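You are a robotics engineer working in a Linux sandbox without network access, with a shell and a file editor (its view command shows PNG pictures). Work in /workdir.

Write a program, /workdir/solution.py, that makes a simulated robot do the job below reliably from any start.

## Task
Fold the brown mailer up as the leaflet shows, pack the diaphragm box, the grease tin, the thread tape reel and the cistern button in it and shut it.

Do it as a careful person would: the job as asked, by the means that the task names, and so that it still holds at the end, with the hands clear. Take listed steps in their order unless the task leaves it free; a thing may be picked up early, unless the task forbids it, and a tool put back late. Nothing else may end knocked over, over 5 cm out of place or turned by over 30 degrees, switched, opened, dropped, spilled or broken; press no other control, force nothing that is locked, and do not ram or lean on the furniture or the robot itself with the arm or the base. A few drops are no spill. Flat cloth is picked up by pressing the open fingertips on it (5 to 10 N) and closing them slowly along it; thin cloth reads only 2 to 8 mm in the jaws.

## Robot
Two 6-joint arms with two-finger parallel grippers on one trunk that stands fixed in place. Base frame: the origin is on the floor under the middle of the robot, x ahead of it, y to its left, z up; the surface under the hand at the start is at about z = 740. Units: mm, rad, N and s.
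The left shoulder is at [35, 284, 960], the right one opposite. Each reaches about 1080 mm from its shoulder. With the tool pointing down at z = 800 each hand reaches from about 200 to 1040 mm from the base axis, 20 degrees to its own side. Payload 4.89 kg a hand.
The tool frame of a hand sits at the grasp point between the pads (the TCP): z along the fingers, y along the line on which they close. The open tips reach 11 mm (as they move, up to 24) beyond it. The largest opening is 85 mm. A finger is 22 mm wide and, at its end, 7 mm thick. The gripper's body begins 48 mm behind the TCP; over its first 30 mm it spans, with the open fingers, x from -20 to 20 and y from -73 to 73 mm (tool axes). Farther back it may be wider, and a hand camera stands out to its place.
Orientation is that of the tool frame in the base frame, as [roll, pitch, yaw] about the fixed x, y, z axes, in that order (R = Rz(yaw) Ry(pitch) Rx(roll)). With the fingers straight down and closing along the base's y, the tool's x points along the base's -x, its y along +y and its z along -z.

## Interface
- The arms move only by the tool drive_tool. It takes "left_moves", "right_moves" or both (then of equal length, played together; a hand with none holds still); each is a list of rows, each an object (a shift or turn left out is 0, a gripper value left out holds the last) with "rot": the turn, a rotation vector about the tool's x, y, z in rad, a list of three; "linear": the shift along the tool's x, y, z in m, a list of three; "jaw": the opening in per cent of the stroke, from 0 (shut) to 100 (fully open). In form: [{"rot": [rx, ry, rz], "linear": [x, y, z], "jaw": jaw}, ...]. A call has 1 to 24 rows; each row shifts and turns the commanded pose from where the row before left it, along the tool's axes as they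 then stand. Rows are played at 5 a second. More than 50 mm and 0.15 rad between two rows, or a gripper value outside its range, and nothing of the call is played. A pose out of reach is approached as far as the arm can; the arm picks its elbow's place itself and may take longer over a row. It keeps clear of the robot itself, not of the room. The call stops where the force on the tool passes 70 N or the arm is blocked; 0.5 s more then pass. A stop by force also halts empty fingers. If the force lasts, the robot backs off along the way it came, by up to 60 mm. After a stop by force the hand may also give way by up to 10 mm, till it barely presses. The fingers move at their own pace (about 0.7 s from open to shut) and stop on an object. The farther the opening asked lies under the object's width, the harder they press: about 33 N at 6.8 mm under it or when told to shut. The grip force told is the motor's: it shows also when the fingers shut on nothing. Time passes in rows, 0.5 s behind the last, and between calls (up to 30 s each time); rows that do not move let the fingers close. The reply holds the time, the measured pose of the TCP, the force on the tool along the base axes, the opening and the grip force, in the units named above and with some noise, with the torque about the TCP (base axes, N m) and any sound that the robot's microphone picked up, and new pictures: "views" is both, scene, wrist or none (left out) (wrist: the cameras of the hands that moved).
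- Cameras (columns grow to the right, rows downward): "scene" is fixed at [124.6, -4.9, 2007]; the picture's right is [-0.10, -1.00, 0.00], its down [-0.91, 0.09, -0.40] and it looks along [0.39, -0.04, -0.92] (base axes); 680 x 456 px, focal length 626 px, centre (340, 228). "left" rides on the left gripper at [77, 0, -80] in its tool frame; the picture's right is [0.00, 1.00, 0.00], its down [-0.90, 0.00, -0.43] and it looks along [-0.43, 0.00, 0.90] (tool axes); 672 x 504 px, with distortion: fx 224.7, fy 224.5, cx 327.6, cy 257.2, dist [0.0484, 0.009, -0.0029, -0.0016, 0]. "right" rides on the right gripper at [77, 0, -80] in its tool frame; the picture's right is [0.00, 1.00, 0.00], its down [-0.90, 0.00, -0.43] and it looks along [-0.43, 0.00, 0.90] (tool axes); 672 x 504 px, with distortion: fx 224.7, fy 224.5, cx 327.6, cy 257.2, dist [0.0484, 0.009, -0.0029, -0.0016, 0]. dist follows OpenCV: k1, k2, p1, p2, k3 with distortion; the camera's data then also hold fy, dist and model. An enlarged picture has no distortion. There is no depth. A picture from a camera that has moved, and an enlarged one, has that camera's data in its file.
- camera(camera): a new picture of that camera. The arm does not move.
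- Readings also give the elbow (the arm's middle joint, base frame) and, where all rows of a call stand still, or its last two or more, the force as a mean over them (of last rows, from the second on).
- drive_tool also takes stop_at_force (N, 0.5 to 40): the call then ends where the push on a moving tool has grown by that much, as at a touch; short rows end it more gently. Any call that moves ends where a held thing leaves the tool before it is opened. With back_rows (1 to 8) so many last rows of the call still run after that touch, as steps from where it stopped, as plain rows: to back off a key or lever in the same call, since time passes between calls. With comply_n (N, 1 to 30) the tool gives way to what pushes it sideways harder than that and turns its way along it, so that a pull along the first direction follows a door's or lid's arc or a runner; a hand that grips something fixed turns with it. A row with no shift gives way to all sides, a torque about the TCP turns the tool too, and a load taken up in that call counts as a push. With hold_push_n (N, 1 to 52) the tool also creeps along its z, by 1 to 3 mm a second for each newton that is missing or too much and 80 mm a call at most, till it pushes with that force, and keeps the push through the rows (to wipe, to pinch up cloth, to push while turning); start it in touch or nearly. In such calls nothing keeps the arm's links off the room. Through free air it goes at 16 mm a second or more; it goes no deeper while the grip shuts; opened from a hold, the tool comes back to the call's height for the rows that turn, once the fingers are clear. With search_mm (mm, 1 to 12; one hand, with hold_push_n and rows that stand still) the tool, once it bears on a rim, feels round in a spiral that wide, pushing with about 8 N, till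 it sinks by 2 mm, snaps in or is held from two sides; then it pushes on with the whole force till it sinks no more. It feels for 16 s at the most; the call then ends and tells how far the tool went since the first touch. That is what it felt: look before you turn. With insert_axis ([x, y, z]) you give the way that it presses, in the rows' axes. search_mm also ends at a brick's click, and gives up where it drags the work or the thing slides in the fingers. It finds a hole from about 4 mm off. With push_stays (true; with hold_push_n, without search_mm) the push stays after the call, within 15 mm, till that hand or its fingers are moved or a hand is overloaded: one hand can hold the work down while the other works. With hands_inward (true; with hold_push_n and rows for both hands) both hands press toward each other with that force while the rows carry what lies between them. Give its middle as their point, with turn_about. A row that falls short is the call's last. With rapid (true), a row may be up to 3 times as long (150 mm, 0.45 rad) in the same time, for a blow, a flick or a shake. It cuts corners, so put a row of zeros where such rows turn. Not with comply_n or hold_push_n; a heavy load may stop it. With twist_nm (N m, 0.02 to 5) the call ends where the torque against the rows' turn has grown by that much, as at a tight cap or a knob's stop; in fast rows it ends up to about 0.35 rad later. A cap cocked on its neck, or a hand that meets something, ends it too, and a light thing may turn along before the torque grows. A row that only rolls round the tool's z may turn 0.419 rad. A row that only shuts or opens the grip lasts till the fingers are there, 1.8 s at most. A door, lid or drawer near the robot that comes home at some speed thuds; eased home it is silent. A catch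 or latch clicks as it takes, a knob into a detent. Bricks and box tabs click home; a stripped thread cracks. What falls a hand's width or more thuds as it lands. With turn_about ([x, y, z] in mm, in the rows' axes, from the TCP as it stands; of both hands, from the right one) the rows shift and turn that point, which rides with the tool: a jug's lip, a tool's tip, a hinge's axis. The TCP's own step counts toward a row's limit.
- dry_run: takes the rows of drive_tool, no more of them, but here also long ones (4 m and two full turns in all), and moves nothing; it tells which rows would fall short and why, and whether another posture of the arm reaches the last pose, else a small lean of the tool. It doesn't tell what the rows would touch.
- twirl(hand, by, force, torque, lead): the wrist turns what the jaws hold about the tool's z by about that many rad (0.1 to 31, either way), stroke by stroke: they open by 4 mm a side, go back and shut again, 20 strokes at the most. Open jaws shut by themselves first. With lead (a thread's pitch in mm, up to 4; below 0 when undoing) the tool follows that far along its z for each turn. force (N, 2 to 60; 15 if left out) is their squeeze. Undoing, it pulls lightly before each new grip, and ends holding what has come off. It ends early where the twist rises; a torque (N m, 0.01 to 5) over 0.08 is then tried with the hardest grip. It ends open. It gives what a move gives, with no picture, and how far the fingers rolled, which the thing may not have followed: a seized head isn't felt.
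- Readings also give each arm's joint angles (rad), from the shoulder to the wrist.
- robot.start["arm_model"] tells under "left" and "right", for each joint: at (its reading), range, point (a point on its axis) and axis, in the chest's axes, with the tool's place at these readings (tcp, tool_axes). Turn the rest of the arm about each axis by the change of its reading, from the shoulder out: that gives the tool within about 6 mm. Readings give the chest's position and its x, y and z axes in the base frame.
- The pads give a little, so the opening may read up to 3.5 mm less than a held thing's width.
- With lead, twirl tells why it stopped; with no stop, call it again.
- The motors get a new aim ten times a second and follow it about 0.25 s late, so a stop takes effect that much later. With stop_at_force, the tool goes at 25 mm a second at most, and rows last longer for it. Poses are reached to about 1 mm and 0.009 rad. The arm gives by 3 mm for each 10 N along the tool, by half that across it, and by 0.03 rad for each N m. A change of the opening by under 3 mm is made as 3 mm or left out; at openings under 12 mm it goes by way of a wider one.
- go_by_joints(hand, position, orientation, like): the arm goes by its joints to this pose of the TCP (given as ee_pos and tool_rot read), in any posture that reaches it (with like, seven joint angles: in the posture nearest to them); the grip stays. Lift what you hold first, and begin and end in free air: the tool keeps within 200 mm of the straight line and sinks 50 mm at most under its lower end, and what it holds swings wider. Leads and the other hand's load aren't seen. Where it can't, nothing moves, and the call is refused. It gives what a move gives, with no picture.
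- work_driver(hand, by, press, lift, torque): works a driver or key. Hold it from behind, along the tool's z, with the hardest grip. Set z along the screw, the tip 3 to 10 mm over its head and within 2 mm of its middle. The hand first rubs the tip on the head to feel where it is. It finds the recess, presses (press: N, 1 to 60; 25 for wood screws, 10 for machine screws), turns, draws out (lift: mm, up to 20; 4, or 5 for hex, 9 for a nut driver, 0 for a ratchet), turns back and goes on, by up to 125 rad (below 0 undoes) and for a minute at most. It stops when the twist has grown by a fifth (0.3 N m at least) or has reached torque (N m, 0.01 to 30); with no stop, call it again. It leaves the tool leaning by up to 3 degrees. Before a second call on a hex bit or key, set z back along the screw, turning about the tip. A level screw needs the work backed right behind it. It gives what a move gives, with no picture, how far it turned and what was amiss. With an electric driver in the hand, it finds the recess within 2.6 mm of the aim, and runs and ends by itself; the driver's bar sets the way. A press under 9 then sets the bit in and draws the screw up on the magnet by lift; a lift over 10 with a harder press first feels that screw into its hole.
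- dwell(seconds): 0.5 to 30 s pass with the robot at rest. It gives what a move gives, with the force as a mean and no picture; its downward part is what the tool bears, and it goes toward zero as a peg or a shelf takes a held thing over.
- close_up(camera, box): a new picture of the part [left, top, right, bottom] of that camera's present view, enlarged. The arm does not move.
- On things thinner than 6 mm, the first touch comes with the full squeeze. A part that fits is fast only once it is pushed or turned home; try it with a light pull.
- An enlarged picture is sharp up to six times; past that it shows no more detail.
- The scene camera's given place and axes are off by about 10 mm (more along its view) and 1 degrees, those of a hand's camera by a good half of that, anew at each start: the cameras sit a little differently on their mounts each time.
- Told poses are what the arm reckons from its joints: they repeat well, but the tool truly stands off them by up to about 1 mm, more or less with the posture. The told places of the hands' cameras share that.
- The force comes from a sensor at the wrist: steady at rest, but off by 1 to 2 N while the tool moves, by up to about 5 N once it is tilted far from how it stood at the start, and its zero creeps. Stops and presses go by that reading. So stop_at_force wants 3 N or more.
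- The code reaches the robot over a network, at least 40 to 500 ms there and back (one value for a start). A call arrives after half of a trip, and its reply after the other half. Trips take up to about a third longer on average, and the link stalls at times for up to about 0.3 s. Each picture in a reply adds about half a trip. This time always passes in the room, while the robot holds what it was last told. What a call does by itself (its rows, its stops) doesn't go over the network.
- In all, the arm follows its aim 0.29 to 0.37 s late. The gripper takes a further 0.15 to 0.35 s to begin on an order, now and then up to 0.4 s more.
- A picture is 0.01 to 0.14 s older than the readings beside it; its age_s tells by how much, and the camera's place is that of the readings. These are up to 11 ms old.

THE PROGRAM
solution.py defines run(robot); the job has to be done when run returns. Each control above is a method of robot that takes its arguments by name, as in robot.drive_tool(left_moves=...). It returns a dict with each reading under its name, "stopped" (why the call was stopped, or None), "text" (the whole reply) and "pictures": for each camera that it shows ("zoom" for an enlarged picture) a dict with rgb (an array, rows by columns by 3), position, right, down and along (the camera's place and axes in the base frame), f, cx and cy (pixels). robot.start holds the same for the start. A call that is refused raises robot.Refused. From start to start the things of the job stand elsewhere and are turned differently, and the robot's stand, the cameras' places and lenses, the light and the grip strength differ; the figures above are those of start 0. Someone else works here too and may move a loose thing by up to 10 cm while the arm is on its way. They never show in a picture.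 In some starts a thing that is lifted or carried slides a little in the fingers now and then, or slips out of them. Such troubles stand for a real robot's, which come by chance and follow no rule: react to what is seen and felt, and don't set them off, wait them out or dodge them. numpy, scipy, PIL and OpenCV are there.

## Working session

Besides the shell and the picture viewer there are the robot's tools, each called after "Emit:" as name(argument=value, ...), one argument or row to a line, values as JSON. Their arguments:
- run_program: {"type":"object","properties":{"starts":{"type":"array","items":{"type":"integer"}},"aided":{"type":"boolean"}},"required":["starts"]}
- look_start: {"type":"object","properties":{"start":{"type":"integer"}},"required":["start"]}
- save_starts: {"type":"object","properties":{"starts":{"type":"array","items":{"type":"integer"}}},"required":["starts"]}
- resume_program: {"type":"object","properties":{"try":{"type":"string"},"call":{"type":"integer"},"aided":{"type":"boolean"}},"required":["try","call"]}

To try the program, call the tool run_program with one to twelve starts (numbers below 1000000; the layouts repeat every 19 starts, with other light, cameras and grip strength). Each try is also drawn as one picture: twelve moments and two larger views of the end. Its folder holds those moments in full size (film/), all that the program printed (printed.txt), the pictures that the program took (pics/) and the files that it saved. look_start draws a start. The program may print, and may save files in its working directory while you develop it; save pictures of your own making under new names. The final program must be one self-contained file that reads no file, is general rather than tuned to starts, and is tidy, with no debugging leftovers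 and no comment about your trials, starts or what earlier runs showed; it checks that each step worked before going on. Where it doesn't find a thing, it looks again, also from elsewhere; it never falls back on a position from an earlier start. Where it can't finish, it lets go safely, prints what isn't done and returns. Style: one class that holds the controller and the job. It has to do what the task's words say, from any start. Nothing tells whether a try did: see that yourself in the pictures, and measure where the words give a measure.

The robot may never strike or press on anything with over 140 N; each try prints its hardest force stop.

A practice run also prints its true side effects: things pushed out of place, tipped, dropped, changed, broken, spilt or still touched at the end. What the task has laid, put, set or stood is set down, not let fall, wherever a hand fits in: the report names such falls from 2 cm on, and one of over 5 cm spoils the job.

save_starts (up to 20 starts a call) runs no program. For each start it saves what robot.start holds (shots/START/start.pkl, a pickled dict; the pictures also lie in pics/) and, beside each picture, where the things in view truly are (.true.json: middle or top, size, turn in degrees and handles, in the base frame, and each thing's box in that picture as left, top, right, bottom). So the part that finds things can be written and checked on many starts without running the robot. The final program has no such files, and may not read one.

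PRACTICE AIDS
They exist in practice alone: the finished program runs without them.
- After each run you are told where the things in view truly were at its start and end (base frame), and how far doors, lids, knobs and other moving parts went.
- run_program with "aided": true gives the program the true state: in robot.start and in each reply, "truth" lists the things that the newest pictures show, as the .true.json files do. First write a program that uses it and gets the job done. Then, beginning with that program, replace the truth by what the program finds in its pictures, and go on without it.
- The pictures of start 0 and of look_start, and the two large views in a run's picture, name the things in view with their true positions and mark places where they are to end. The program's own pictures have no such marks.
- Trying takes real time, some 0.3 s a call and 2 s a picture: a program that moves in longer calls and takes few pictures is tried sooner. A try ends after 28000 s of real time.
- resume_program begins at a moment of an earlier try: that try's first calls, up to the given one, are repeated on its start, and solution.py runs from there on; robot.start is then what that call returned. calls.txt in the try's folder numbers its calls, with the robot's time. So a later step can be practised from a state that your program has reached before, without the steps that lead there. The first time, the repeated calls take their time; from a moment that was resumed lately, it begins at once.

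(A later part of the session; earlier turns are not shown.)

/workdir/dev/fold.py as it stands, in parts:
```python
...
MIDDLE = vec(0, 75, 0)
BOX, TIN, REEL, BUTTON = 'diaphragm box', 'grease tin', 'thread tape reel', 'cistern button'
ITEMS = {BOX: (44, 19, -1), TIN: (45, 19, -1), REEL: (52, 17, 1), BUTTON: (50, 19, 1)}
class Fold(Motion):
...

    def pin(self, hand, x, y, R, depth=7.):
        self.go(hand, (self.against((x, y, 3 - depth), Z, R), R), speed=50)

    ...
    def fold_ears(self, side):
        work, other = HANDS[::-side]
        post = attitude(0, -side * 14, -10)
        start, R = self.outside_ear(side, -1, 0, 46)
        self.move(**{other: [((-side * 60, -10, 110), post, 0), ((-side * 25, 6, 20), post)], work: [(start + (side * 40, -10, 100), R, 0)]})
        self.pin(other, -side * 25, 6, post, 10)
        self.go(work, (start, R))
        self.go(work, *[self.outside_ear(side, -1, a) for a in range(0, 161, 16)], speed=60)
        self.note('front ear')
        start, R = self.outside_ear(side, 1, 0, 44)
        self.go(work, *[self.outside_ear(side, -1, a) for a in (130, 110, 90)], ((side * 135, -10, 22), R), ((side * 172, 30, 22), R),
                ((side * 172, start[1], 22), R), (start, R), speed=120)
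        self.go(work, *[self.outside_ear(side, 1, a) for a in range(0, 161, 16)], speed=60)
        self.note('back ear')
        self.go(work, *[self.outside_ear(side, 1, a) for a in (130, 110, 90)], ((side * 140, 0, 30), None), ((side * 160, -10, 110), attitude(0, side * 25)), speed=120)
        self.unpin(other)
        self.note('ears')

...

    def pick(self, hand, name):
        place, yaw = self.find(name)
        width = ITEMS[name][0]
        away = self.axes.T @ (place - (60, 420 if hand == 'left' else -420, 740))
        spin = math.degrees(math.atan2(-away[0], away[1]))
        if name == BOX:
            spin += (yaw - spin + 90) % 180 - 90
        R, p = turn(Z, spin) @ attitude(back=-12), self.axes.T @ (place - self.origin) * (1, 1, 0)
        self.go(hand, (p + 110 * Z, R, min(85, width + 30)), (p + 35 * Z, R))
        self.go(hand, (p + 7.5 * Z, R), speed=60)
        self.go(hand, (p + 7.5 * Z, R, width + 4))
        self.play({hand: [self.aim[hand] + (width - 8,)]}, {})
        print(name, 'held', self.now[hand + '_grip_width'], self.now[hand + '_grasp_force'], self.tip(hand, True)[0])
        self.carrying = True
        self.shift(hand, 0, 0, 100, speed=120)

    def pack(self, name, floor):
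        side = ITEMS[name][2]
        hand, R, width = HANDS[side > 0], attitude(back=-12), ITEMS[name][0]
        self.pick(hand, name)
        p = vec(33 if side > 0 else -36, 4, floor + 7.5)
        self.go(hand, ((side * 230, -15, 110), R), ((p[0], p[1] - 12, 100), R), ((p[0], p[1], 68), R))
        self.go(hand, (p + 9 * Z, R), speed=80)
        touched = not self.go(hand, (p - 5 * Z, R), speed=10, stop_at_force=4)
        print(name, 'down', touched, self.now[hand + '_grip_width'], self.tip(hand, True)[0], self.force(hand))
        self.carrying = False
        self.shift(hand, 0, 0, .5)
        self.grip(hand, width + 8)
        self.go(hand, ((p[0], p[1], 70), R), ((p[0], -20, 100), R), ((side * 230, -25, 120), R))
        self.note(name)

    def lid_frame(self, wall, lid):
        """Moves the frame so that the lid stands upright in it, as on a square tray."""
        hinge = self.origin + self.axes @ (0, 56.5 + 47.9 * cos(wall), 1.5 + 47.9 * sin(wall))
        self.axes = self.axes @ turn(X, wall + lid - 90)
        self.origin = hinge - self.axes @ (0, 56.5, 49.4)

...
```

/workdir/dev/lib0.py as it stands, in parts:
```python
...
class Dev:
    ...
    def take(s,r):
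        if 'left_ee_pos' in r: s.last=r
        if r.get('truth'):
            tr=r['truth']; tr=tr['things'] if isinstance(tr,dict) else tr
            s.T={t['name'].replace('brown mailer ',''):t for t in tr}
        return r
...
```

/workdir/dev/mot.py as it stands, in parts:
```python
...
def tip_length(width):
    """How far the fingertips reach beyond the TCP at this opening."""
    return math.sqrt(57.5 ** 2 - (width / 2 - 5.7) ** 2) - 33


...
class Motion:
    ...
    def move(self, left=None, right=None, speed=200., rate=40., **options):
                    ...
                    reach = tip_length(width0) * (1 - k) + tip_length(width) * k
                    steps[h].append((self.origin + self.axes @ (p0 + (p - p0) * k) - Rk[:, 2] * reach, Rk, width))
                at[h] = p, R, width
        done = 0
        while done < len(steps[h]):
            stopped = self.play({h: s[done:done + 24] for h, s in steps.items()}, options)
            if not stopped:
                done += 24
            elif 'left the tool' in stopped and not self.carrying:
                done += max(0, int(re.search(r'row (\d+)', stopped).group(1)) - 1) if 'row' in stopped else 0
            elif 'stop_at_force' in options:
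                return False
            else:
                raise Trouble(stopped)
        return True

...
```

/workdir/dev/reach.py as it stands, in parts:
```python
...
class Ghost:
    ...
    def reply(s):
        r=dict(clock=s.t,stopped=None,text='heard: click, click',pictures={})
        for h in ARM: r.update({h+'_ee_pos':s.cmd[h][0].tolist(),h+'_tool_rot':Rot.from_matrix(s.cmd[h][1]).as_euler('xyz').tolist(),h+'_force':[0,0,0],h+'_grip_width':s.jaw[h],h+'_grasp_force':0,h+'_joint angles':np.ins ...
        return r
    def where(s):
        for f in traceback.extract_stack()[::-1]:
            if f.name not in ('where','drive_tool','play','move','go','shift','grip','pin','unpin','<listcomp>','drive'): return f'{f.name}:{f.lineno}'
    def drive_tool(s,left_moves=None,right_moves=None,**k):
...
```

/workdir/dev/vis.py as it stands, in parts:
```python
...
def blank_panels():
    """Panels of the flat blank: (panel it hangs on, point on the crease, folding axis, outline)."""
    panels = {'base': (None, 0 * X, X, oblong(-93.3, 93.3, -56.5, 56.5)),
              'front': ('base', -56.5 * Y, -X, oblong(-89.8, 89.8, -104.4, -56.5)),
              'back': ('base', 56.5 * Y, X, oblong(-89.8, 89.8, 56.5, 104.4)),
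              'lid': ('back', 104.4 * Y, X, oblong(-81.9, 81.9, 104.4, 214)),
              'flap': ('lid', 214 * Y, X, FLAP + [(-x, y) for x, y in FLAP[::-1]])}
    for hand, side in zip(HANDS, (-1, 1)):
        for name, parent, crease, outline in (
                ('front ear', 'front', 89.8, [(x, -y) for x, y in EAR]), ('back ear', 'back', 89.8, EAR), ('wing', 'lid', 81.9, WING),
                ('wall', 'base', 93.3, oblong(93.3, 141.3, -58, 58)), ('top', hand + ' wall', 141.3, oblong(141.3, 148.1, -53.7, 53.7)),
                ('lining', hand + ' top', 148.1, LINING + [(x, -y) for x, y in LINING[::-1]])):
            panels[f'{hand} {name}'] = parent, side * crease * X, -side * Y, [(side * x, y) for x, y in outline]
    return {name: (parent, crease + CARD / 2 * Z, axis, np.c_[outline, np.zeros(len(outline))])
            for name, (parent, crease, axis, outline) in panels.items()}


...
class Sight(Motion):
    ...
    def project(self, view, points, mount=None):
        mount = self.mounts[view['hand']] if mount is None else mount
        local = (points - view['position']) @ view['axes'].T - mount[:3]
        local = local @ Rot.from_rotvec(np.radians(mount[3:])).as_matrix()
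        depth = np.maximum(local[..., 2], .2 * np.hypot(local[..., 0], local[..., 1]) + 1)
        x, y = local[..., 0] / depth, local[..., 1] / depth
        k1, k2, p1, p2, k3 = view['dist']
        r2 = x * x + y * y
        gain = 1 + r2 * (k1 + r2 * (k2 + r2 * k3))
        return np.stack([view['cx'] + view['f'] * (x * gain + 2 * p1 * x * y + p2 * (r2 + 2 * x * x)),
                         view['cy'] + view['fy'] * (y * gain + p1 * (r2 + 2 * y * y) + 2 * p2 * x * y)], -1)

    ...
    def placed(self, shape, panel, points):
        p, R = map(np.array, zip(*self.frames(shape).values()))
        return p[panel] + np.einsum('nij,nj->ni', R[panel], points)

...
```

```bash
cd /workdir/dev; cat > main.py <<'EOF'
"""Folds the brown mailer, packs the four things into it and shuts it.

Lengths are in mm and angles in degrees. The table's frame has x to the robot's right, y ahead and z up
from the table top. The mailer's frame sits in the middle of its base with y toward the lid; the mailer
is folded at the table's front edge, where both frames are parallel and a finger can get under the card.
"""
import math
import re

import cv2
import numpy as np
from scipy.spatial.transform import Rotation as Rot


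def vec(*values):
    return np.array(values, float)


def unit(v):
    return v / np.linalg.norm(v)


def sin(angle):
    return math.sin(math.radians(angle))


def cos(angle):
    return math.cos(math.radians(angle))


def wrap(angle):
    return (angle + 180) % 360 - 180


def turn(axis, angle):
    return Rot.from_rotvec(axis * math.radians(angle)).as_matrix()


def oblong(x0, x1, y0, y1):
    return [(x0, y0), (x1, y0), (x1, y1), (x0, y1)]


X, Y, Z = np.eye(3)
HANDS = ('left', 'right')
SIDES = (-1, 1)
TABLE_ORIGIN, TABLE_AXES = vec(0, 0, 740), turn(Z, -90)
SHOULDERS = {'left': vec(-420, 60, 220), 'right': vec(420, 60, 220)}
WORK_X = -50.

BOX, TIN, REEL, BUTTON = 'diaphragm box', 'grease tin', 'thread tape reel', 'cistern button'
WIDTH = {BOX: 44, TIN: 45, REEL: 52, BUTTON: 50}
HEIGHT = {BOX: 19, TIN: 19, REEL: 17, BUTTON: 19}
BOX_LENGTH = 56
STACKS = {BOX: (-36, None), TIN: (-36, BOX), REEL: (33, None), BUTTON: (33, REEL)}
PACKING_LEAN = 12

CARD = 3.
MIDDLE = vec(0, 75, 0)
EAR = [(89.8, 59.6), (138, 59.6), (141.8, 63.5), (141.8, 86), (117, 100.5), (89.8, 102.5)]
WING = [(81.9, 106.5), (88, 107.8), (94, 111.2), (100.8, 117.8), (107.5, 127), (114, 138.5), (120.5, 152),
        (120.5, 193), (81.9, 207)]
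LINING = [(148.1, 53.5), (193.5, 51), (195.8, 39), (195.8, 20), (193.7, 17)]
FLAP = [(77, 214), (77, 233.5), (75.5, 242), (71.2, 248.5), (64, 253.8), (55.8, 255.4)]


def blank_panels():
    """The panels of the flat blank: the panel each hangs on, a point of its crease, its axis and its outline."""
    panels = {'base': (None, 0 * X, X, oblong(-93.3, 93.3, -56.5, 56.5)),
              'front': ('base', -56.5 * Y, -X, oblong(-89.8, 89.8, -104.4, -56.5)),
              'back': ('base', 56.5 * Y, X, oblong(-89.8, 89.8, 56.5, 104.4)),
              'lid': ('back', 104.4 * Y, X, oblong(-81.9, 81.9, 104.4, 214)),
              'flap': ('lid', 214 * Y, X, FLAP + [(-x, y) for x, y in FLAP[::-1]])}
    for hand, side in zip(HANDS, SIDES):
        for name, parent, crease, outline in (
                ('front ear', 'front', 89.8, [(x, -y) for x, y in EAR]),
                ('back ear', 'back', 89.8, EAR),
                ('wing', 'lid', 81.9, WING),
                ('wall', 'base', 93.3, oblong(93.3, 141.3, -58, 58)),
                ('top', hand + ' wall', 141.3, oblong(141.3, 148.1, -53.7, 53.7)),
                ('lining', hand + ' top', 148.1, LINING + [(x, -y) for x, y in LINING[::-1]])):
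            panels[f'{hand} {name}'] = parent, side * crease * X, -side * Y, [(side * x, y) for x, y in outline]
    return {name: (parent, crease + CARD / 2 * Z, axis, np.c_[outline, np.zeros(len(outline))])
            for name, (parent, crease, axis, outline) in panels.items()}


def rim_points():
    """Points along all panel edges: their panel, place, direction along the edge and way out of the panel."""
    rows = []
    for index, (_, _, _, outline) in enumerate(PANELS.values()):
        for a, b in zip(outline, np.roll(outline, -1, 0)):
            along, count = unit(b - a), round((np.linalg.norm(b - a) - 3) / 6)
            out = np.cross(along, Z) * np.sign(np.cross(along, Z) @ (a - outline.mean(0)))
            rows += [(index, *((a + b) / 2 + along * 6 * (k - (count - 1) / 2)), *along, *out) for k in range(count)]
    rows = np.array(rows)
    return rows[:, 0].astype(int), rows[:, 1:4], rows[:, 4:7], rows[:, 7:]


PANELS = blank_panels()
RIM = rim_points()


def panel_frames(shape):
    """Origin and axes of each panel for a shape: the mailer's x, y and yaw, and each panel's fold angle."""
    frames = {'base': (vec(shape['x'], shape['y'], 0), turn(Z, shape['yaw']))}
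    for name, (parent, crease, axis, _) in list(PANELS.items())[1:]:
        (p, R), fold = frames[parent], turn(axis, shape[name])
        frames[name] = p + R @ (crease - fold @ crease), R @ fold
    return frames


def placed(shape, panel, points):
    """Where points of the flat blank, each on its panel, are on the table."""
    p, R = map(np.array, zip(*panel_frames(shape).values()))
    return p[panel] + np.einsum('nij,nj->ni', R[panel], points)


def attitude(spin=0., side=0., back=0.):
    """Tool axes: fingers down and camera in front, then spun about z and leant toward +x and +y."""
    return turn(X, -back) @ turn(Y, side) @ turn(Z, spin) @ np.array([[0, -1, 0], [-1, 0, 0], [0, 0, -1.]])


def tip_length(width):
    """How far the fingertips reach beyond the TCP at this opening."""
    return math.sqrt(57.5 ** 2 - (width / 2 - 5.7) ** 2) - 33


def against(point, normal, R):
    """Tip place at which the outermost corner of the shut fingers touches a face at point."""
    return np.asarray(point, float) + normal * (11 * abs(normal @ R[:, 0]) + 7.5 * abs(normal @ R[:, 1]))


def spare_reach(hand, tip, R):
    """How much farther the arm could stretch than this pose on the table needs."""
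    wrist = tip - 266 * R[:, 2] - SHOULDERS[hand]
    return 900 - math.sqrt(max(0, wrist @ wrist - 133 ** 2))


def sample(image, pixels):
    flat = pixels.reshape(-1, 1, 2).astype(np.float32)
    parts = [cv2.remap(image, part, None, cv2.INTER_LINEAR) for part in np.split(flat, range(30000, len(flat), 30000))]
    return np.concatenate(parts).reshape(pixels.shape[:-1] + image.shape[2:])


def correlate(image, template):
    return cv2.filter2D(np.float32(image), -1, np.float32(template), borderType=cv2.BORDER_CONSTANT)


class MailerPacker:
    def __init__(self, robot):
        self.robot = robot
        self.now = robot.start
        self.aim = {hand: self.measured(hand) for hand in HANDS}
        self.jaw = {hand: min(85., self.now[hand + '_grip_width']) for hand in HANDS}
        self.origin, self.axes = 0 * Z, np.eye(3)
        self.mounts = {hand: np.zeros(6) for hand in HANDS}
        self.carrying = None
        self.edge = None
        self.shape = None
        self.things = {}
        self.packed = {}

    # ---------------------------------------------------------------- moving

    def measured(self, hand):
        R = Rot.from_euler('xyz', self.now[hand + '_tool_rot']).as_matrix()
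        return TABLE_AXES.T @ (self.now[hand + '_ee_pos'] - TABLE_ORIGIN), TABLE_AXES.T @ R

    def use_table_frame(self):
        self.origin, self.axes = 0 * Z, np.eye(3)

    def use_mailer_frame(self):
        self.origin, self.axes = panel_frames(self.shape)['base']

    def tip(self, hand):
        """The middle between the fingertips and the tool's axes, as commanded, in the frame in use."""
        p, R = self.aim[hand]
        return self.axes.T @ (p + R[:, 2] * tip_length(self.jaw[hand]) - self.origin), self.axes.T @ R

    def play(self, steps, **options):
        """One drive call through the given (TCP, axes, opening) of each hand; tells why it stopped."""
        moves = {}
        for hand, poses in steps.items():
            (p0, R0), rows = self.aim[hand], []
            for p, R, width in poses:
                rows.append({'linear': (R0.T @ (p - p0) / 1000).tolist(),
                             'rot': Rot.from_matrix(R0.T @ R).as_rotvec().tolist()})
                if width != self.jaw[hand]:
                    rows[-1]['jaw'], self.jaw[hand] = width / .85, width
                p0, R0 = p, R
            moves[hand + '_moves'], self.aim[hand] = rows, (p0, R0)
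        self.now = self.robot.drive_tool(**moves, **options)
        stopped = self.now['stopped'] or ('out of reach' if 'out of reach' in self.now['text'] else None)
        if stopped:
            self.aim.update({hand: self.measured(hand) for hand in steps})
        return stopped

    def move(self, left=None, right=None, speed=200., rate=40., **options):
        """Follows paths of (tip, axes or None[, opening]), two of them in step; False if ended by a touch."""
        paths = {hand: path for hand, path in zip(HANDS, (left, right)) if path}
        at = {hand: self.tip(hand) + (self.jaw[hand],) for hand in paths}
        steps, total = {hand: [] for hand in paths}, 0
        for index in range(max(map(len, paths.values()))):
            goals, count = {}, 1
            for hand, path in paths.items():
                (p0, R0, width0), (p, R, *width) = at[hand], path[min(index, len(path) - 1)]
                goals[hand] = np.asarray(p, float), R0 if R is None else R, width[0] if width else width0
                way, angle = np.linalg.norm(p - p0), Rot.from_matrix(R0.T @ goals[hand][1]).magnitude()
                count = max(count, 5 * way / speed, (way + 25 * angle) / 36, 5 * math.degrees(angle) / rate)
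            count = math.ceil(count - 1e-6)
            for hand, (p, R, width) in goals.items():
                p0, R0, width0 = at[hand]
                spin = Rot.from_matrix(R0.T @ R).as_rotvec()
                for k in np.arange(1, count + 1) / count:
                    axes = self.axes @ R0 @ Rot.from_rotvec(spin * k).as_matrix()
                    length = tip_length(width0) * (1 - k) + tip_length(width) * k
                    steps[hand].append((self.origin + self.axes @ (p0 + (p - p0) * k) - axes[:, 2] * length, axes, width))
            at.update(goals)
            total += count
        done = 0
        while done < total:
            stopped = self.play({hand: poses[done:done + 24] for hand, poses in steps.items()}, **options)
            if not stopped:
                done += 24
            elif 'left the tool' in stopped and not self.carrying:
                done += int(re.search(r'row (\d+)|$', stopped).group(1) or 1) - 1
            elif 'stop_at_force' in options and 'left the tool' not in stopped and 'reach' not in stopped:
                return False
            else:
                raise RuntimeError(stopped)
        return True

    def go(self, hand, *path, **options):
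        return self.move(**{hand: path}, **options)

    def grip(self, hand, width):
        self.play({hand: [self.aim[hand] + (width,)]})
        return self.now[hand + '_grip_width']

    def hover(self, poses):
        """Takes both shut hands to (tip, axes) poses over the table, drawn in as far as their reach needs."""
        self.use_table_frame()
        paths = []
        for hand, (tip, R) in zip(HANDS, poses):
            tip, here = np.array(tip, float), self.tip(hand)[0]
            while spare_reach(hand, tip, R) < 15:
                tip += 10 * unit((SHOULDERS[hand] - tip) * (1, 1, 0))
            paths.append([((here[0], here[1], max(here[2], tip[2] - 40)), None), (tip, R, 0)])
        self.move(*paths)

    def withdraw(self):
        """Sets down what is carried, lets go of the card and draws both hands back along their fingers."""
        self.use_table_frame()
        for hand in HANDS:
            try:
                if self.carrying == hand and self.now[hand + '_grip_width'] > 30:
                    self.go(hand, (self.tip(hand)[0] * (1, 1, 0) + 3 * Z, None), speed=25, stop_at_force=4)
            except RuntimeError as error:
                print('Setting down:', error)
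        self.carrying = None
        for hand in HANDS:
            self.aim[hand] = self.measured(hand)
            width = self.now[hand + '_grip_width']
            if width > 1.5 and self.now[hand + '_grasp_force'] > 5:
                self.grip(hand, min(85, width + 16))
            tip, R = self.tip(hand)
            if tip[2] < 130:
                self.go(hand, (tip - 70 * R[:, 2], None), ((tip - 70 * R[:, 2]) * (1, 1, 0) + 200 * Z, None), speed=100)

    # ---------------------------------------------------------------- seeing

    def prepare(self, hand, picture, width):
        """A hand camera's picture, white-balanced, with its card colour and the part that the fingers leave free."""
        free = np.zeros(picture['rgb'].shape[:2], np.float32)
        free[3:-3, 3:-3] = 1
        if width < 5:
            finger = [(0, 255), (40, 255), (70, 312), (370, 504), (0, 504)]
        else:
            finger = [(0, 350), (.85 * width, 350), (.8 * width, 262), (150, 262), (170, 315), (370, 400), (370, 504), (0, 504)]
        for side in SIDES:
            cv2.fillPoly(free, [np.int32(np.multiply(finger, (side, 1)) + (picture['cx'], 0))], 0)
        rgb = cv2.GaussianBlur(picture['rgb'].astype(np.float32), (0, 0), .7)
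        tints = (rgb + 1) / (rgb[..., 1:2] + 1)
        grey = (free > 0) & (rgb[..., 1] > 40) & (abs(tints[..., 0] / tints[..., 2] - 1) < .25)
        if grey.any():
            rgb /= np.median(tints[grey], 0)
        brown = rgb[..., 0] - rgb[..., 2]
        return dict(picture, hand=hand, rgb=rgb, free=free, brown=brown, card=brown / (rgb[..., 0] + 15),
                    position=TABLE_AXES.T @ (picture['position'] - TABLE_ORIGIN),
                    axes=np.array([picture[key] for key in ('right', 'down', 'along')]) @ TABLE_AXES)

    def look(self, *hands):
        self.play({hand: [self.aim[hand] + (self.jaw[hand],)] for hand in hands}, views='wrist')
        return [self.prepare(hand, self.now['pictures'][hand], self.jaw[hand]) for hand in hands]

    def look_from(self, centre, x, y, z, spin=0, side=0, back=0):
        """Pictures from both hands, which stand at mirrored poses about centre."""
        self.hover([(centre + (s * x, y, z), attitude(s * spin, s * side, back)) for s in SIDES])
        return self.look(*HANDS)

    def project(self, view, points, mounts=None):
        mount = (mounts or self.mounts)[view['hand']]
        local = ((points - view['position']) @ view['axes'].T - mount[:3]) @ Rot.from_rotvec(np.radians(mount[3:])).as_matrix()
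        depth = np.maximum(local[..., 2], .2 * np.hypot(local[..., 0], local[..., 1]) + 1)
        x, y = local[..., 0] / depth, local[..., 1] / depth
        k1, k2, p1, p2, k3 = view['dist']
        r2 = x * x + y * y
        gain = 1 + r2 * (k1 + r2 * (k2 + r2 * k3))
        return np.stack([view['cx'] + view['f'] * (x * gain + 2 * p1 * x * y + p2 * (r2 + 2 * x * x)),
                         view['cy'] + view['fy'] * (y * gain + p1 * (r2 + 2 * y * y) + 2 * p2 * x * y)], -1)

    def lay_out(self, views, image_of, xs, ys, z):
        """An image of each view laid out on a level grid, and where each view sees that grid."""
        grid = np.stack(np.broadcast_arrays(xs[:, None], ys, z), -1)
        pixels = [self.project(view, grid) for view in views]
        return (np.array([sample(image_of(view), p) for view, p in zip(views, pixels)]),
                np.array([sample(view['free'], p) > .99 for view, p in zip(views, pixels)]))

    def silhouette(self, view, shape):
        mask = np.zeros(view['free'].shape, np.uint8)
        for (p, R), (_, _, _, outline) in zip(panel_frames(shape).values(), PANELS.values()):
            corners = self.project(view, p + np.vstack([outline, outline + CARD * Z]) @ R.T)
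            cv2.fillConvexPoly(mask, cv2.convexHull(np.int32(16 * np.clip(corners, -2000, 2000))), 1, shift=4)
        return mask

    def scan(self, views, shape, ranges):
        """Varies one quantity of the shape after the other so that its silhouettes cover the card best."""
        votes = [np.clip(view['card'] * 20 - 3.5, -1, 1) * view['free'] for view in views]
        for name, values in ranges:
            trials = [{**shape, name: float(value)} for value in values]
            scores = [sum(cv2.mean(vote * self.silhouette(view, trial))[0] for view, vote in zip(views, votes))
                      - 1e-6 * abs(trial[name] - shape[name]) for trial in trials]
            shape = trials[int(np.argmax(scores))]
        return shape

    def match_rim(self, view, shape, reach):
        """Looks for the card's border within reach pixels of each point of the expected silhouette."""
        panel, point, along, out = RIM
        low, high, ahead, beyond = (self.project(view, placed(shape, panel, point + step))
                                    for step in (0, CARD * Z, along, out + CARD / 2 * Z))
        normal = (ahead - low)[:, ::-1] * (1, -1)
        normal /= np.linalg.norm(normal, axis=1, keepdims=True) + 1e-9
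        normal *= np.where(np.sum(normal * (beyond - (low + high) / 2), 1) < 0, -1, 1)[:, None]
        upper = np.sum(normal * (high - low), 1, keepdims=True) > 0
        pixel = np.where(upper, high, low)
        steps = np.arange(-reach - 3, reach + 3.1, .5)
        line = pixel[:, None] + steps[:, None] * normal[:, None]
        mask = np.float32(self.silhouette(view, shape))
        keep = (sample(mask, pixel + 3 * normal) + sample(mask, pixel + 6 * normal) == 0) & (sample(view['free'], line).min(1) > .99)
        brown, card = sample(view['brown'], line), sample(view['card'], line)
        drop = (brown[:, 4:-8] - brown[:, 8:-4]) * (card[:, :-12] > .2) * (card[:, 12:] < .14)
        best = drop.argmax(1)
        slope = np.maximum(0, -np.take_along_axis(np.diff(brown), best[:, None] + np.arange(1, 11), 1)) ** 2
        offset = steps[best + 1] + .25 + .5 * (slope @ np.arange(10)) / (slope.sum(1) + 1e-9)
        match = dict(panel=panel, point=point + CARD * Z * upper, normal=normal, found=drop.max(1) > 5,
                     pixel=pixel + offset[:, None] * normal)
        return {key: values[keep] for key, values in match.items()}

    def fit(self, views, shape, spread, calibrate=False):
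        """Fits the quantities in spread, and on demand the cameras' mounts, to the card's border in the views.

        Returns the shape and the share of its silhouette that was found in the pictures."""
        names = list(spread)
        prior = np.r_[[shape[name] for name in names], np.zeros(12 * calibrate)]
        scale = np.r_[list(spread.values()), [5, 5, 8, .6, .6, .6] * 2 * calibrate]
        state = prior.copy()

        def unpack(state):
            mounts = dict(zip(HANDS, state[-12:].reshape(2, 6))) if calibrate else self.mounts
            return {**shape, **dict(zip(names, state))}, mounts

        def misses(state):
            trial, mounts = unpack(state)
            return np.concatenate([np.sum((self.project(view, placed(trial, m['panel'], m['point']), mounts) - m['pixel']) * m['normal'], 1)
                                   for view, m in zip(views, matches)])

        for reach in (14, 10, 6, 4, 3, 3):
            trial, self.mounts = unpack(state)
            matches = [self.match_rim(view, trial, reach) for view in views]
            found, miss = np.concatenate([m['found'] for m in matches]), misses(state)
            slopes = 100 * np.array([misses(state + .01 * step) - miss for step in np.eye(len(state))]).T
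            change = np.zeros(len(state))
            for width in (reach / 2, reach / 3, reach / 4, reach / 4):
                weight = found / (1 + ((miss + slopes @ change) / width) ** 2) ** 2 / 4
                change = np.linalg.solve(slopes.T * weight @ slopes + np.diag(scale ** -2.),
                                         (prior - state) / scale ** 2 - slopes.T @ (weight * miss))
            state = state + change
        shape, self.mounts = unpack(state)
        return shape, np.sum(found & (abs(miss) < 2)) / max(40, len(miss))

    def search_blank(self, views):
        """The rough pose of the flat blank anywhere on the table."""
        xs, ys = np.arange(-600., 600, 4), np.arange(150., 1250, 4)
        card, seen = self.lay_out(views, lambda view: np.float32(view['card'] > .2), xs, ys, CARD)
        votes = ((2 * card - 1) * seen).sum(0) / np.maximum(1, seen.sum(0))
        best = -np.inf,
        for yaw in range(-180, 180, 4):
            inside = np.zeros((131, 131), np.uint8)
            for _, _, _, outline in PANELS.values():
                cv2.fillPoly(inside, [np.int32(((outline - MIDDLE) @ turn(Z, yaw).T)[:, 1::-1] * 4 + 65 * 16)], 1, shift=4)
            template = 2. * inside - cv2.dilate(inside, np.ones((11, 11), np.uint8))
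            _, score, _, (column, row) = cv2.minMaxLoc(correlate(votes, template))
            best = max(best, (score, yaw, xs[row], ys[column]))
        x, y, _ = vec(*best[2:], 0) - turn(Z, best[1]) @ MIDDLE
        return {**dict.fromkeys(PANELS, 0.), 'x': x, 'y': y, 'yaw': float(best[1])}

    def search_edge(self, views):
        """The y of the table's front edge: its wooden face seen from in front, a step in colour from behind."""
        xs, ys = np.arange(-360., 360, 4), np.arange(270., 760, .5)
        images, seen = self.lay_out(views, lambda view: np.log(view['rgb'] + 10), xs, ys, 0)
        step = (images[:, :, :-8] - images[:, :, 8:]).reshape(len(views), 18, 10, -1, 3).mean(2)
        seen = (seen[:, :, :-8] & seen[:, :, 8:]).reshape(len(views), 18, 10, -1).all(2)
        ys = ys[4:-4]
        in_front = np.array([view['position'][1] < ys - 30 for view in views])[:, None]
        votes = np.tanh(np.where(in_front, step[..., 0] - step[..., 2], np.linalg.norm(step, axis=3)) / .3) * seen
        score = (votes.sum(0) / (seen.sum(0) + .5)).mean(0)
        return ys[score.argmax()] if score.max() > .25 else None

    @staticmethod
    def tint(name, rgb):
        """How much each pixel has of the thing's own colour; for the button, of any colour."""
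        r, g, b = np.moveaxis(rgb, -1, 0)
        amount = {REEL: r - g - abs(g - b), TIN: 2 * g - b - r, BOX: b - r, BUTTON: 2 * np.ptp(rgb, axis=-1)}[name]
        return np.clip(7 * amount / (rgb.max(-1) + 15) - 1.4, 0, 1)

    def match_thing(self, name, views, centre, span, cell):
        """Score, place and turn of the best match for a thing's top within span of centre, on centre's level."""
        half = int(44 / cell)
        xs, ys = (c + cell * np.arange(-half - s // cell, half + s // cell + 1) for c, s in zip(centre, span))
        images, seen = self.lay_out(views, lambda view: view['rgb'], xs, ys, centre[2] + HEIGHT[name])
        edges, colour, total = 0, 0, .02
        for view, image, visible in zip(views, images, seen):
            x, y, z = view['position']
            weight = cv2.erode(np.uint8(visible), np.ones((5, 5))) * (9e4 / ((xs[:, None] - x) ** 2 + (ys - y) ** 2 + (z - 20) ** 2)) ** 2
            level = cv2.GaussianBlur(np.log(image + 10), (0, 0), .8)
            slope = (cv2.Sobel(level, -1, 0, 1) + 1j * cv2.Sobel(level, -1, 1, 0)) / (8 * cell)
            edges = edges + weight * (slope ** 2).sum(2) / ((abs(slope) ** 2).sum(2) + .0012 / cell)
            colour, total = colour + weight * self.tint(name, image), total + weight
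        edges, colour = edges / total, colour / total
        u, v = np.mgrid[-half:half + 1, -half:half + 1] * cell
        best = -np.inf,
        for yaw in np.arange(0, 180, 3 * cell) if name == BOX else [0.]:
            if name == BOX:
                a, b = abs(u * cos(yaw) + v * sin(yaw)) - BOX_LENGTH / 2, abs(v * cos(yaw) - u * sin(yaw)) - WIDTH[name] / 2
                outside, normal = np.maximum(a, b), math.radians(yaw) + np.pi / 2 * (b > a)
            else:
                outside, normal = np.hypot(u, v) - WIDTH[name] / 2, np.arctan2(v, u)
            line = np.exp(-(outside / max(1., .6 * cell)) ** 2)
            score = (correlate(edges.real, line * np.cos(2 * normal)) + correlate(edges.imag, line * np.sin(2 * normal))) / line.sum()
            share = correlate(colour, (outside < -1) / np.sum(outside < -1))
            score *= np.clip({BUTTON: 1.3 - 3 * share, BOX: 8 * share}.get(name, 2 * share), 0, 1)
            _, peak, _, (column, row) = cv2.minMaxLoc(score[half:-half, half:-half])
            best = max(best, (peak, xs[half + row], ys[half + column], yaw))
        return best[0], vec(best[1], best[2], centre[2]), best[3]

    def spot(self, name, views, centre=None, span=(600, 290)):
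        """Notes where a thing lies if the views show it; the whole table is searched unless centre is given."""
        centre = vec(0, self.edge + 300, 0) if centre is None else centre
        score, place, yaw = self.match_thing(name, views, centre, span, 2.)
        if score > .45:
            score, place, yaw = self.match_thing(name, views, place, (5, 5), .7)
        if score > .5:
            self.things[name] = place, yaw
        return score > .5

    # ---------------------------------------------------------------- finding

    def survey(self):
        """Finds the blank, calibrates the hand cameras on its outline, and finds the edge and the things."""
        for attempt in range(3):
            centre = vec(40 * attempt, -20 * attempt, 20 * attempt)
            views = self.look_from(centre, 200, 380, 260) + self.look_from(centre, 230, 700, 310)
            self.shape = self.search_blank(views)
            views += self.look_from(self.middle(), 150, -20, 230, spin=90) + self.look_from(self.middle(), 150, 20, 230)
            self.shape, agreement = self.fit(views, self.search_blank(views), dict(x=50, y=50, yaw=20), calibrate=True)
            self.edge = self.search_edge(views)
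            if agreement > .85 and self.edge:
                break
        else:
            raise RuntimeError("the blank or the table's edge was not found")
        for name in WIDTH:
            if not self.spot(name, views):
                self.find(name)

    def find(self, name):
        """Looks round the table for a thing."""
        centre = vec(WORK_X, self.edge, 0)
        for x, y, z, side, back in ((200, 170, 270, 0, 0), (400, 170, 270, 0, 0), (380, 310, 300, 0, -15),
                                    (160, 310, 320, 0, -15), (380, 30, 270, 0, 0), (420, 250, 270, -15, 0)):
            if self.spot(name, self.look_from(centre, x, y, z, 0, side, back)):
                return
        raise RuntimeError(f'the {name} was not found')

    def middle(self):
        origin, axes = panel_frames(self.shape)['base']
        return origin + axes @ MIDDLE

    def observe(self, *ranges):
        """Measures the mailer's pose and its folds; ranges holds (panel, angles) for folds that may have changed."""
        folds = {name: 6 if name in dict(ranges) else 2 for name in list(PANELS)[1:] if self.shape[name] or name in dict(ranges)}
        flat = not folds
        for raised in (0, 70):
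            centre = self.middle() - 30 * Y if flat else vec(self.shape['x'], self.shape['y'], 0)
            ready = [[(centre + (s * 185, -15, 170), attitude(0, s * 22), 0)] for s in SIDES]
            self.use_table_frame()
            if not flat:
                self.move(*ready)
            views = self.look_from(centre, 190, 60, 215 + raised, side=22)
            if not flat:
                self.move(*ready)
            shape = self.scan(views, self.shape, ranges)
            for step in (0, 4, 12):
                for steps in (step * np.arange(-9, 10), step / 2 * np.arange(-5, 6)) if step else ():
                    moves = [('x', shape['x'] + steps), ('y', shape['y'] + steps), ('yaw', shape['yaw'] + steps / 3)]
                    shape = self.scan(views, shape, moves + list(ranges))
                fitted, agreement = self.fit(views, shape, dict(x=20, y=20, yaw=10, **folds))
                if agreement > .7:
                    self.shape = fitted
                    self.use_mailer_frame()
                    return views
            if flat:
                self.shape = self.search_blank(views)
        raise RuntimeError('the mailer was not recognised')

    # ---------------------------------------------------------------- taking and setting down

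    def clearance(self, name, tip, R, width):
        """The least room between the open hand at a thing and the other things or the mailer."""
        fingers = [tip + s * (width / 2 + 7) * R[:, 1] for s in SIDES]
        room = [np.linalg.norm((finger - place)[:2]) - 12 - (35 if other == BOX else WIDTH[other] / 2)
                for other, (place, _) in self.things.items() if other != name and place[2] + HEIGHT[other] > tip[2]
                for finger in fingers]
        card = placed(self.shape, *RIM[:2])
        card = card[card[:, 2] > 8]
        balls = [((0, s * y, -z), radius) for s in SIDES for y, z, radius in ((width / 2 + 6, 25, 12), (50, 80, 22))]
        for centre, radius in balls + [((70, 0, -110), 35), ((0, 0, -160), 62)]:
            room += list(np.linalg.norm(card - tip - R @ centre, axis=1) - radius)
        return min(room, default=99)

    def choose_grasp(self, name, leans, lengthwise):
        """Hand, axes and width of the best grasp that is within reach, or None."""
        place, yaw = self.things[name]
        hand = HANDS[int(place[0] > WORK_X)]
        away = place - SHOULDERS[hand]
        facing = math.degrees(math.atan2(-away[0], away[1]))
        if name == BOX:
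            ways = [(wrap(yaw + 90 * k), WIDTH[BOX] if k % 2 else BOX_LENGTH) for k in range(4) if k % 2 or lengthwise]
        else:
            ways = [(spin, WIDTH[name]) for spin in range(-90, 91, 15)]
        best, least = None, np.inf
        for spin, width in ways:
            for lean in leans:
                R = turn(Z, spin) @ attitude(back=-lean)
                room = self.clearance(name, place + 7 * Z, R, width + 22)
                cost = abs(spin - facing / 2) / 10 + lean + width + 5 * max(0, 12 - room)
                if abs(spin) <= 105 and room > -3 and spare_reach(hand, place + 7 * Z, R) > 0 and cost < least:
                    best, least = (hand, R, width), cost
        return best

    def pick(self, name, depth, leans, lengthwise=False):
        """Takes a thing with the fingertips depth above its foot; gives hand and width, or None for no grasp."""
        for _ in range(6):
            grasp = self.choose_grasp(name, leans, lengthwise)
            if not grasp:
                return None
            (hand, R, width), (place, yaw) = grasp, self.things[name]
            self.approach(hand, place, R, width + 22)
            if not self.spot(name, self.look(hand), place, (120, 120)):
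                self.find(name)
                continue
            if np.linalg.norm(self.things[name][0] - place) > 10 or abs(wrap(2 * (self.things[name][1] - yaw))) > 20:
                continue
            R, place = turn(Z, wrap(2 * (self.things[name][1] - yaw)) / 2) @ R, self.things[name][0]
            self.go(hand, (place + 50 * Z, R), (place + 27 * Z, R))
            if self.go(hand, (place + depth * Z, R), speed=25, stop_at_force=7):
                self.go(hand, (place + depth * Z, R, width + 4))
                if abs(self.grip(hand, width - 8) - width + 1) < 3.5:
                    self.carrying = hand
                    return hand, width
                self.grip(hand, width + 22)
            self.go(hand, (place + 75 * Z, R), speed=100)
        raise RuntimeError(f'the {name} could not be taken')

    def approach(self, hand, place, R, width):
        """Brings one open hand over a place on the table, round the mailer, and the other out of its way."""
        self.use_table_frame()
        paths = []
        for other, side in zip(HANDS, SIDES):
            here = self.tip(other)[0]
            path = [((here[0], here[1], max(here[2], 75)), None)]
            if other == hand:
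                path += [(place + 75 * Z + max(0, here[2] - 130) * Z, R, width), (place + 75 * Z, R)]
            elif side * (here[0] - place[0]) < 330:
                path += [((place[0] + side * 340, self.edge + 100, 220), attitude())]
            paths.append(path)
        self.move(*paths)

    def check_held(self, name, hand, width):
        if abs(self.now[hand + '_grip_width'] - width + 1) > 4.5:
            raise RuntimeError(f'the {name} slipped out')

    def set_down(self, name, hand, width, tip):
        """Lowers the held thing till it touches, with the fingertips near tip, and opens the hand."""
        self.go(hand, (tip + 10 * Z, None), speed=80)
        self.check_held(name, hand, width)
        self.go(hand, (tip - 5 * Z, None), speed=10, stop_at_force=4)
        self.carrying = None
        self.go(hand, (self.tip(hand)[0] + .5 * Z, None))
        self.grip(hand, width + 8)

    def in_the_way(self, places):
        """Which places the blank sweeps over on its way to the edge, or the hands need for folding."""
        near = abs(places[:, 0] - WORK_X) < 270
        if not any(self.shape[name] for name in PANELS):
            start, goal, yaw = self.middle(), self.blank_goal(), wrap(self.shape['yaw'])
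            corner = vec(start[0], goal[1], 0)
            for k in np.linspace(0, 1, 15):
                for middle, angle in ((start + k * (corner - start), yaw), (corner + k * (goal - corner), yaw), (goal, k * yaw)):
                    rim = middle + (RIM[1][::3] - MIDDLE) @ turn(Z, angle).T
                    near |= np.linalg.norm(places[:, None] - rim, axis=2).min(1) < 62
        return near

    def park(self, name):
        """Sets a thing aside where it is out of the way and easy to take."""
        for _ in range(4):
            try:
                held = self.pick(name, 5, (PACKING_LEAN, 20, 28), lengthwise=True)
                if not held:
                    break
                (hand, width), start = held, self.things[name][0]
                tip, R = self.tip(hand)
                side = SIDES[HANDS.index(hand)]
                spots = np.array([(WORK_X + side * x, self.edge + y, 0) for x in range(290, 560, 10) for y in range(70, 291, 10)])
                cost = np.linalg.norm(spots - start, axis=1) + abs(spots[:, 0] - WORK_X) / 2
                for shift in (0, 12 * X, -12 * X, 12 * Y, -12 * Y):
                    cost += 1000 * self.in_the_way(spots + shift)
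                for other, (place, _) in self.things.items():
                    cost += 50 * (other != name) * np.maximum(0, 98 - np.linalg.norm(spots - place, axis=1))
                spot = spots[cost.argmin()]
                spin = math.degrees(math.atan2(-R[1, 1], -R[0, 1]))
                self.go(hand, (tip + 30 * Z, R), speed=100)
                self.go(hand, ((tip[0], min(tip[1], self.edge + 300), tip[2] + 30), R), (spot + 35 * Z, turn(Z, -spin) @ R), speed=160)
                self.set_down(name, hand, width, spot + 5 * Z)
                self.things[name] = spot, self.things[name][1] - spin
                self.go(hand, (spot + 75 * Z, None, width + 22))
                if self.spot(name, self.look(hand), spot, (30, 30)):
                    return
            except RuntimeError as error:
                print(f'Setting the {name} aside:', error)
                self.withdraw()
        raise RuntimeError(f'the {name} could not be set aside')

    # ---------------------------------------------------------------- bringing the blank to the edge

    def blank_goal(self):
        return vec(WORK_X, self.edge + 56.5, 0) + MIDDLE

    def choose_cage(self):
        """Two notches (place, way out) that hold the blank between two fingers, and the turn that they allow."""
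        neck, corner, tuck = vec((115, 113.8, 0), (24, 6, 0)), vec((150.3, -65.7, 0), (11, -11, 0)), vec((90.5, 218.6, 0), (11, 8, 0))
        mirror, wanted, best, least = vec(-1, 1, 1), -wrap(self.shape['yaw']), None, np.inf
        for pair in ((neck * mirror, neck), (corner * mirror, tuck), (tuck * mirror, corner)):
            for cage in (pair, pair[::-1]):
                places = [self.origin + self.axes @ notch.sum(0) for notch in cage]
                slant = math.degrees(math.atan2(*(places[1] - places[0])[1::-1]))
                swing = np.clip(slant + wanted, -52, 52) - slant
                spare = min(spare_reach(hand, place, attitude()) for hand, place in zip(HANDS, places))
                cost = abs(wanted - swing) + 10 * max(0, abs(slant) - 54) + 2 * (pair[1] is not neck)
                if abs(slant) < 60 and spare > 0 and cost < least:
                    best, least = (cage, swing), cost
        return best

    def draw_blank_in(self):
        """Presses on the blank with one hand and draws it nearer, for when it lies too far off for both."""
        start = self.middle()
        way, R = 70 * unit(self.blank_goal() - start), attitude(back=-25)
        hand = HANDS[int(start[0] > 0)]
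        start = against(start - 50 * Y + CARD * Z, Z, R)
        self.approach(hand, start, R, 0)
        self.go(hand, (start + 10 * Z, R))
        self.go(hand, (start - 3 * Z, R), (start - 3 * Z + way, R), (start + 90 * Z + way, R), speed=50)

    def push_blank(self):
        """One stroke toward the edge with two shut hands whose tips stand in notches of the blank."""
        self.use_mailer_frame()
        choice = self.choose_cage()
        if not choice:
            return self.draw_blank_in()
        (cage, swing), shape, start = choice, self.shape, self.middle()
        R = attitude(spin=0 if cos(shape['yaw'] + swing / 2) > 0 else 180)
        self.move(*[[(p + out + 110 * Z, R, 0)] for p, out in cage], rate=42)
        self.shape, agreement = self.fit(self.look(*HANDS), shape, dict(x=10, y=10, yaw=5))
        moved, self.shape = np.linalg.norm(self.middle() - start), shape
        if agreement < .6 or moved > 4:
            return None
        self.move(*[[(p + out + 12 * Z, R)] for p, out in cage])
        if self.move(*[[(p + out + .7 * Z, R)] for p, out in cage], speed=25):
            self.move(*[[(p + .7 * Z, R)] for p, out in cage], speed=40)
        way = self.blank_goal() - start
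        legs = [(way * Y, 0)] + [(way * Y + way * X * k, 0) for k in (1,)]
        count = max(1, math.ceil(abs(swing) / 5))
        legs += [(way, swing * k) for k in np.arange(1, count + 1) / count]
        paths = [[(MIDDLE + self.axes.T @ shift + turn(Z, angle) @ (p - MIDDLE) + .7 * Z, turn(Z, angle) @ R)
                  for shift, angle in legs] for p, _ in cage]
        self.move(*paths, speed=110)
        self.move(*[[(path[-1][0] + turn(Z, swing) @ out / 3 + z * Z, None) for z in (0, 110)] for path, (_, out) in zip(paths, cage)])
        x, y, _ = start + way - turn(Z, shape['yaw'] + swing) @ MIDDLE
        self.shape = {**shape, 'x': x, 'y': y, 'yaw': wrap(shape['yaw'] + swing)}

    def place_blank(self):
        for _ in range(10):
            blocking = [name for name, (place, _) in self.things.items() if self.in_the_way(place[None])[0]]
            for name in blocking:
                self.park(name)
            miss = self.middle() - self.blank_goal()
            if not blocking:
                if abs(wrap(self.shape['yaw'])) < 1.3 and abs(miss[1]) < 2.1 and abs(miss[0]) < 15:
                    return self.use_mailer_frame()
                self.push_blank()
            views = self.observe()
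            for name in WIDTH:
                self.spot(name, views)
        raise RuntimeError("the blank could not be brought to the table's edge")

EOF
python3 - <<'EOF'
s=open('/workdir/dev/fold.py').read()
a=s.index("    def pin("); b=s.index("    def pick("); c=s.index("    def lid_frame(")
body=s[a:b]+s[c:]
body=body.replace('self.against(','against(')
open('/workdir/dev/part2.py','w').write(body)
EOF
wc -l main.py part2.py
```

```text
  723 main.py
  216 part2.py
  939 total
```

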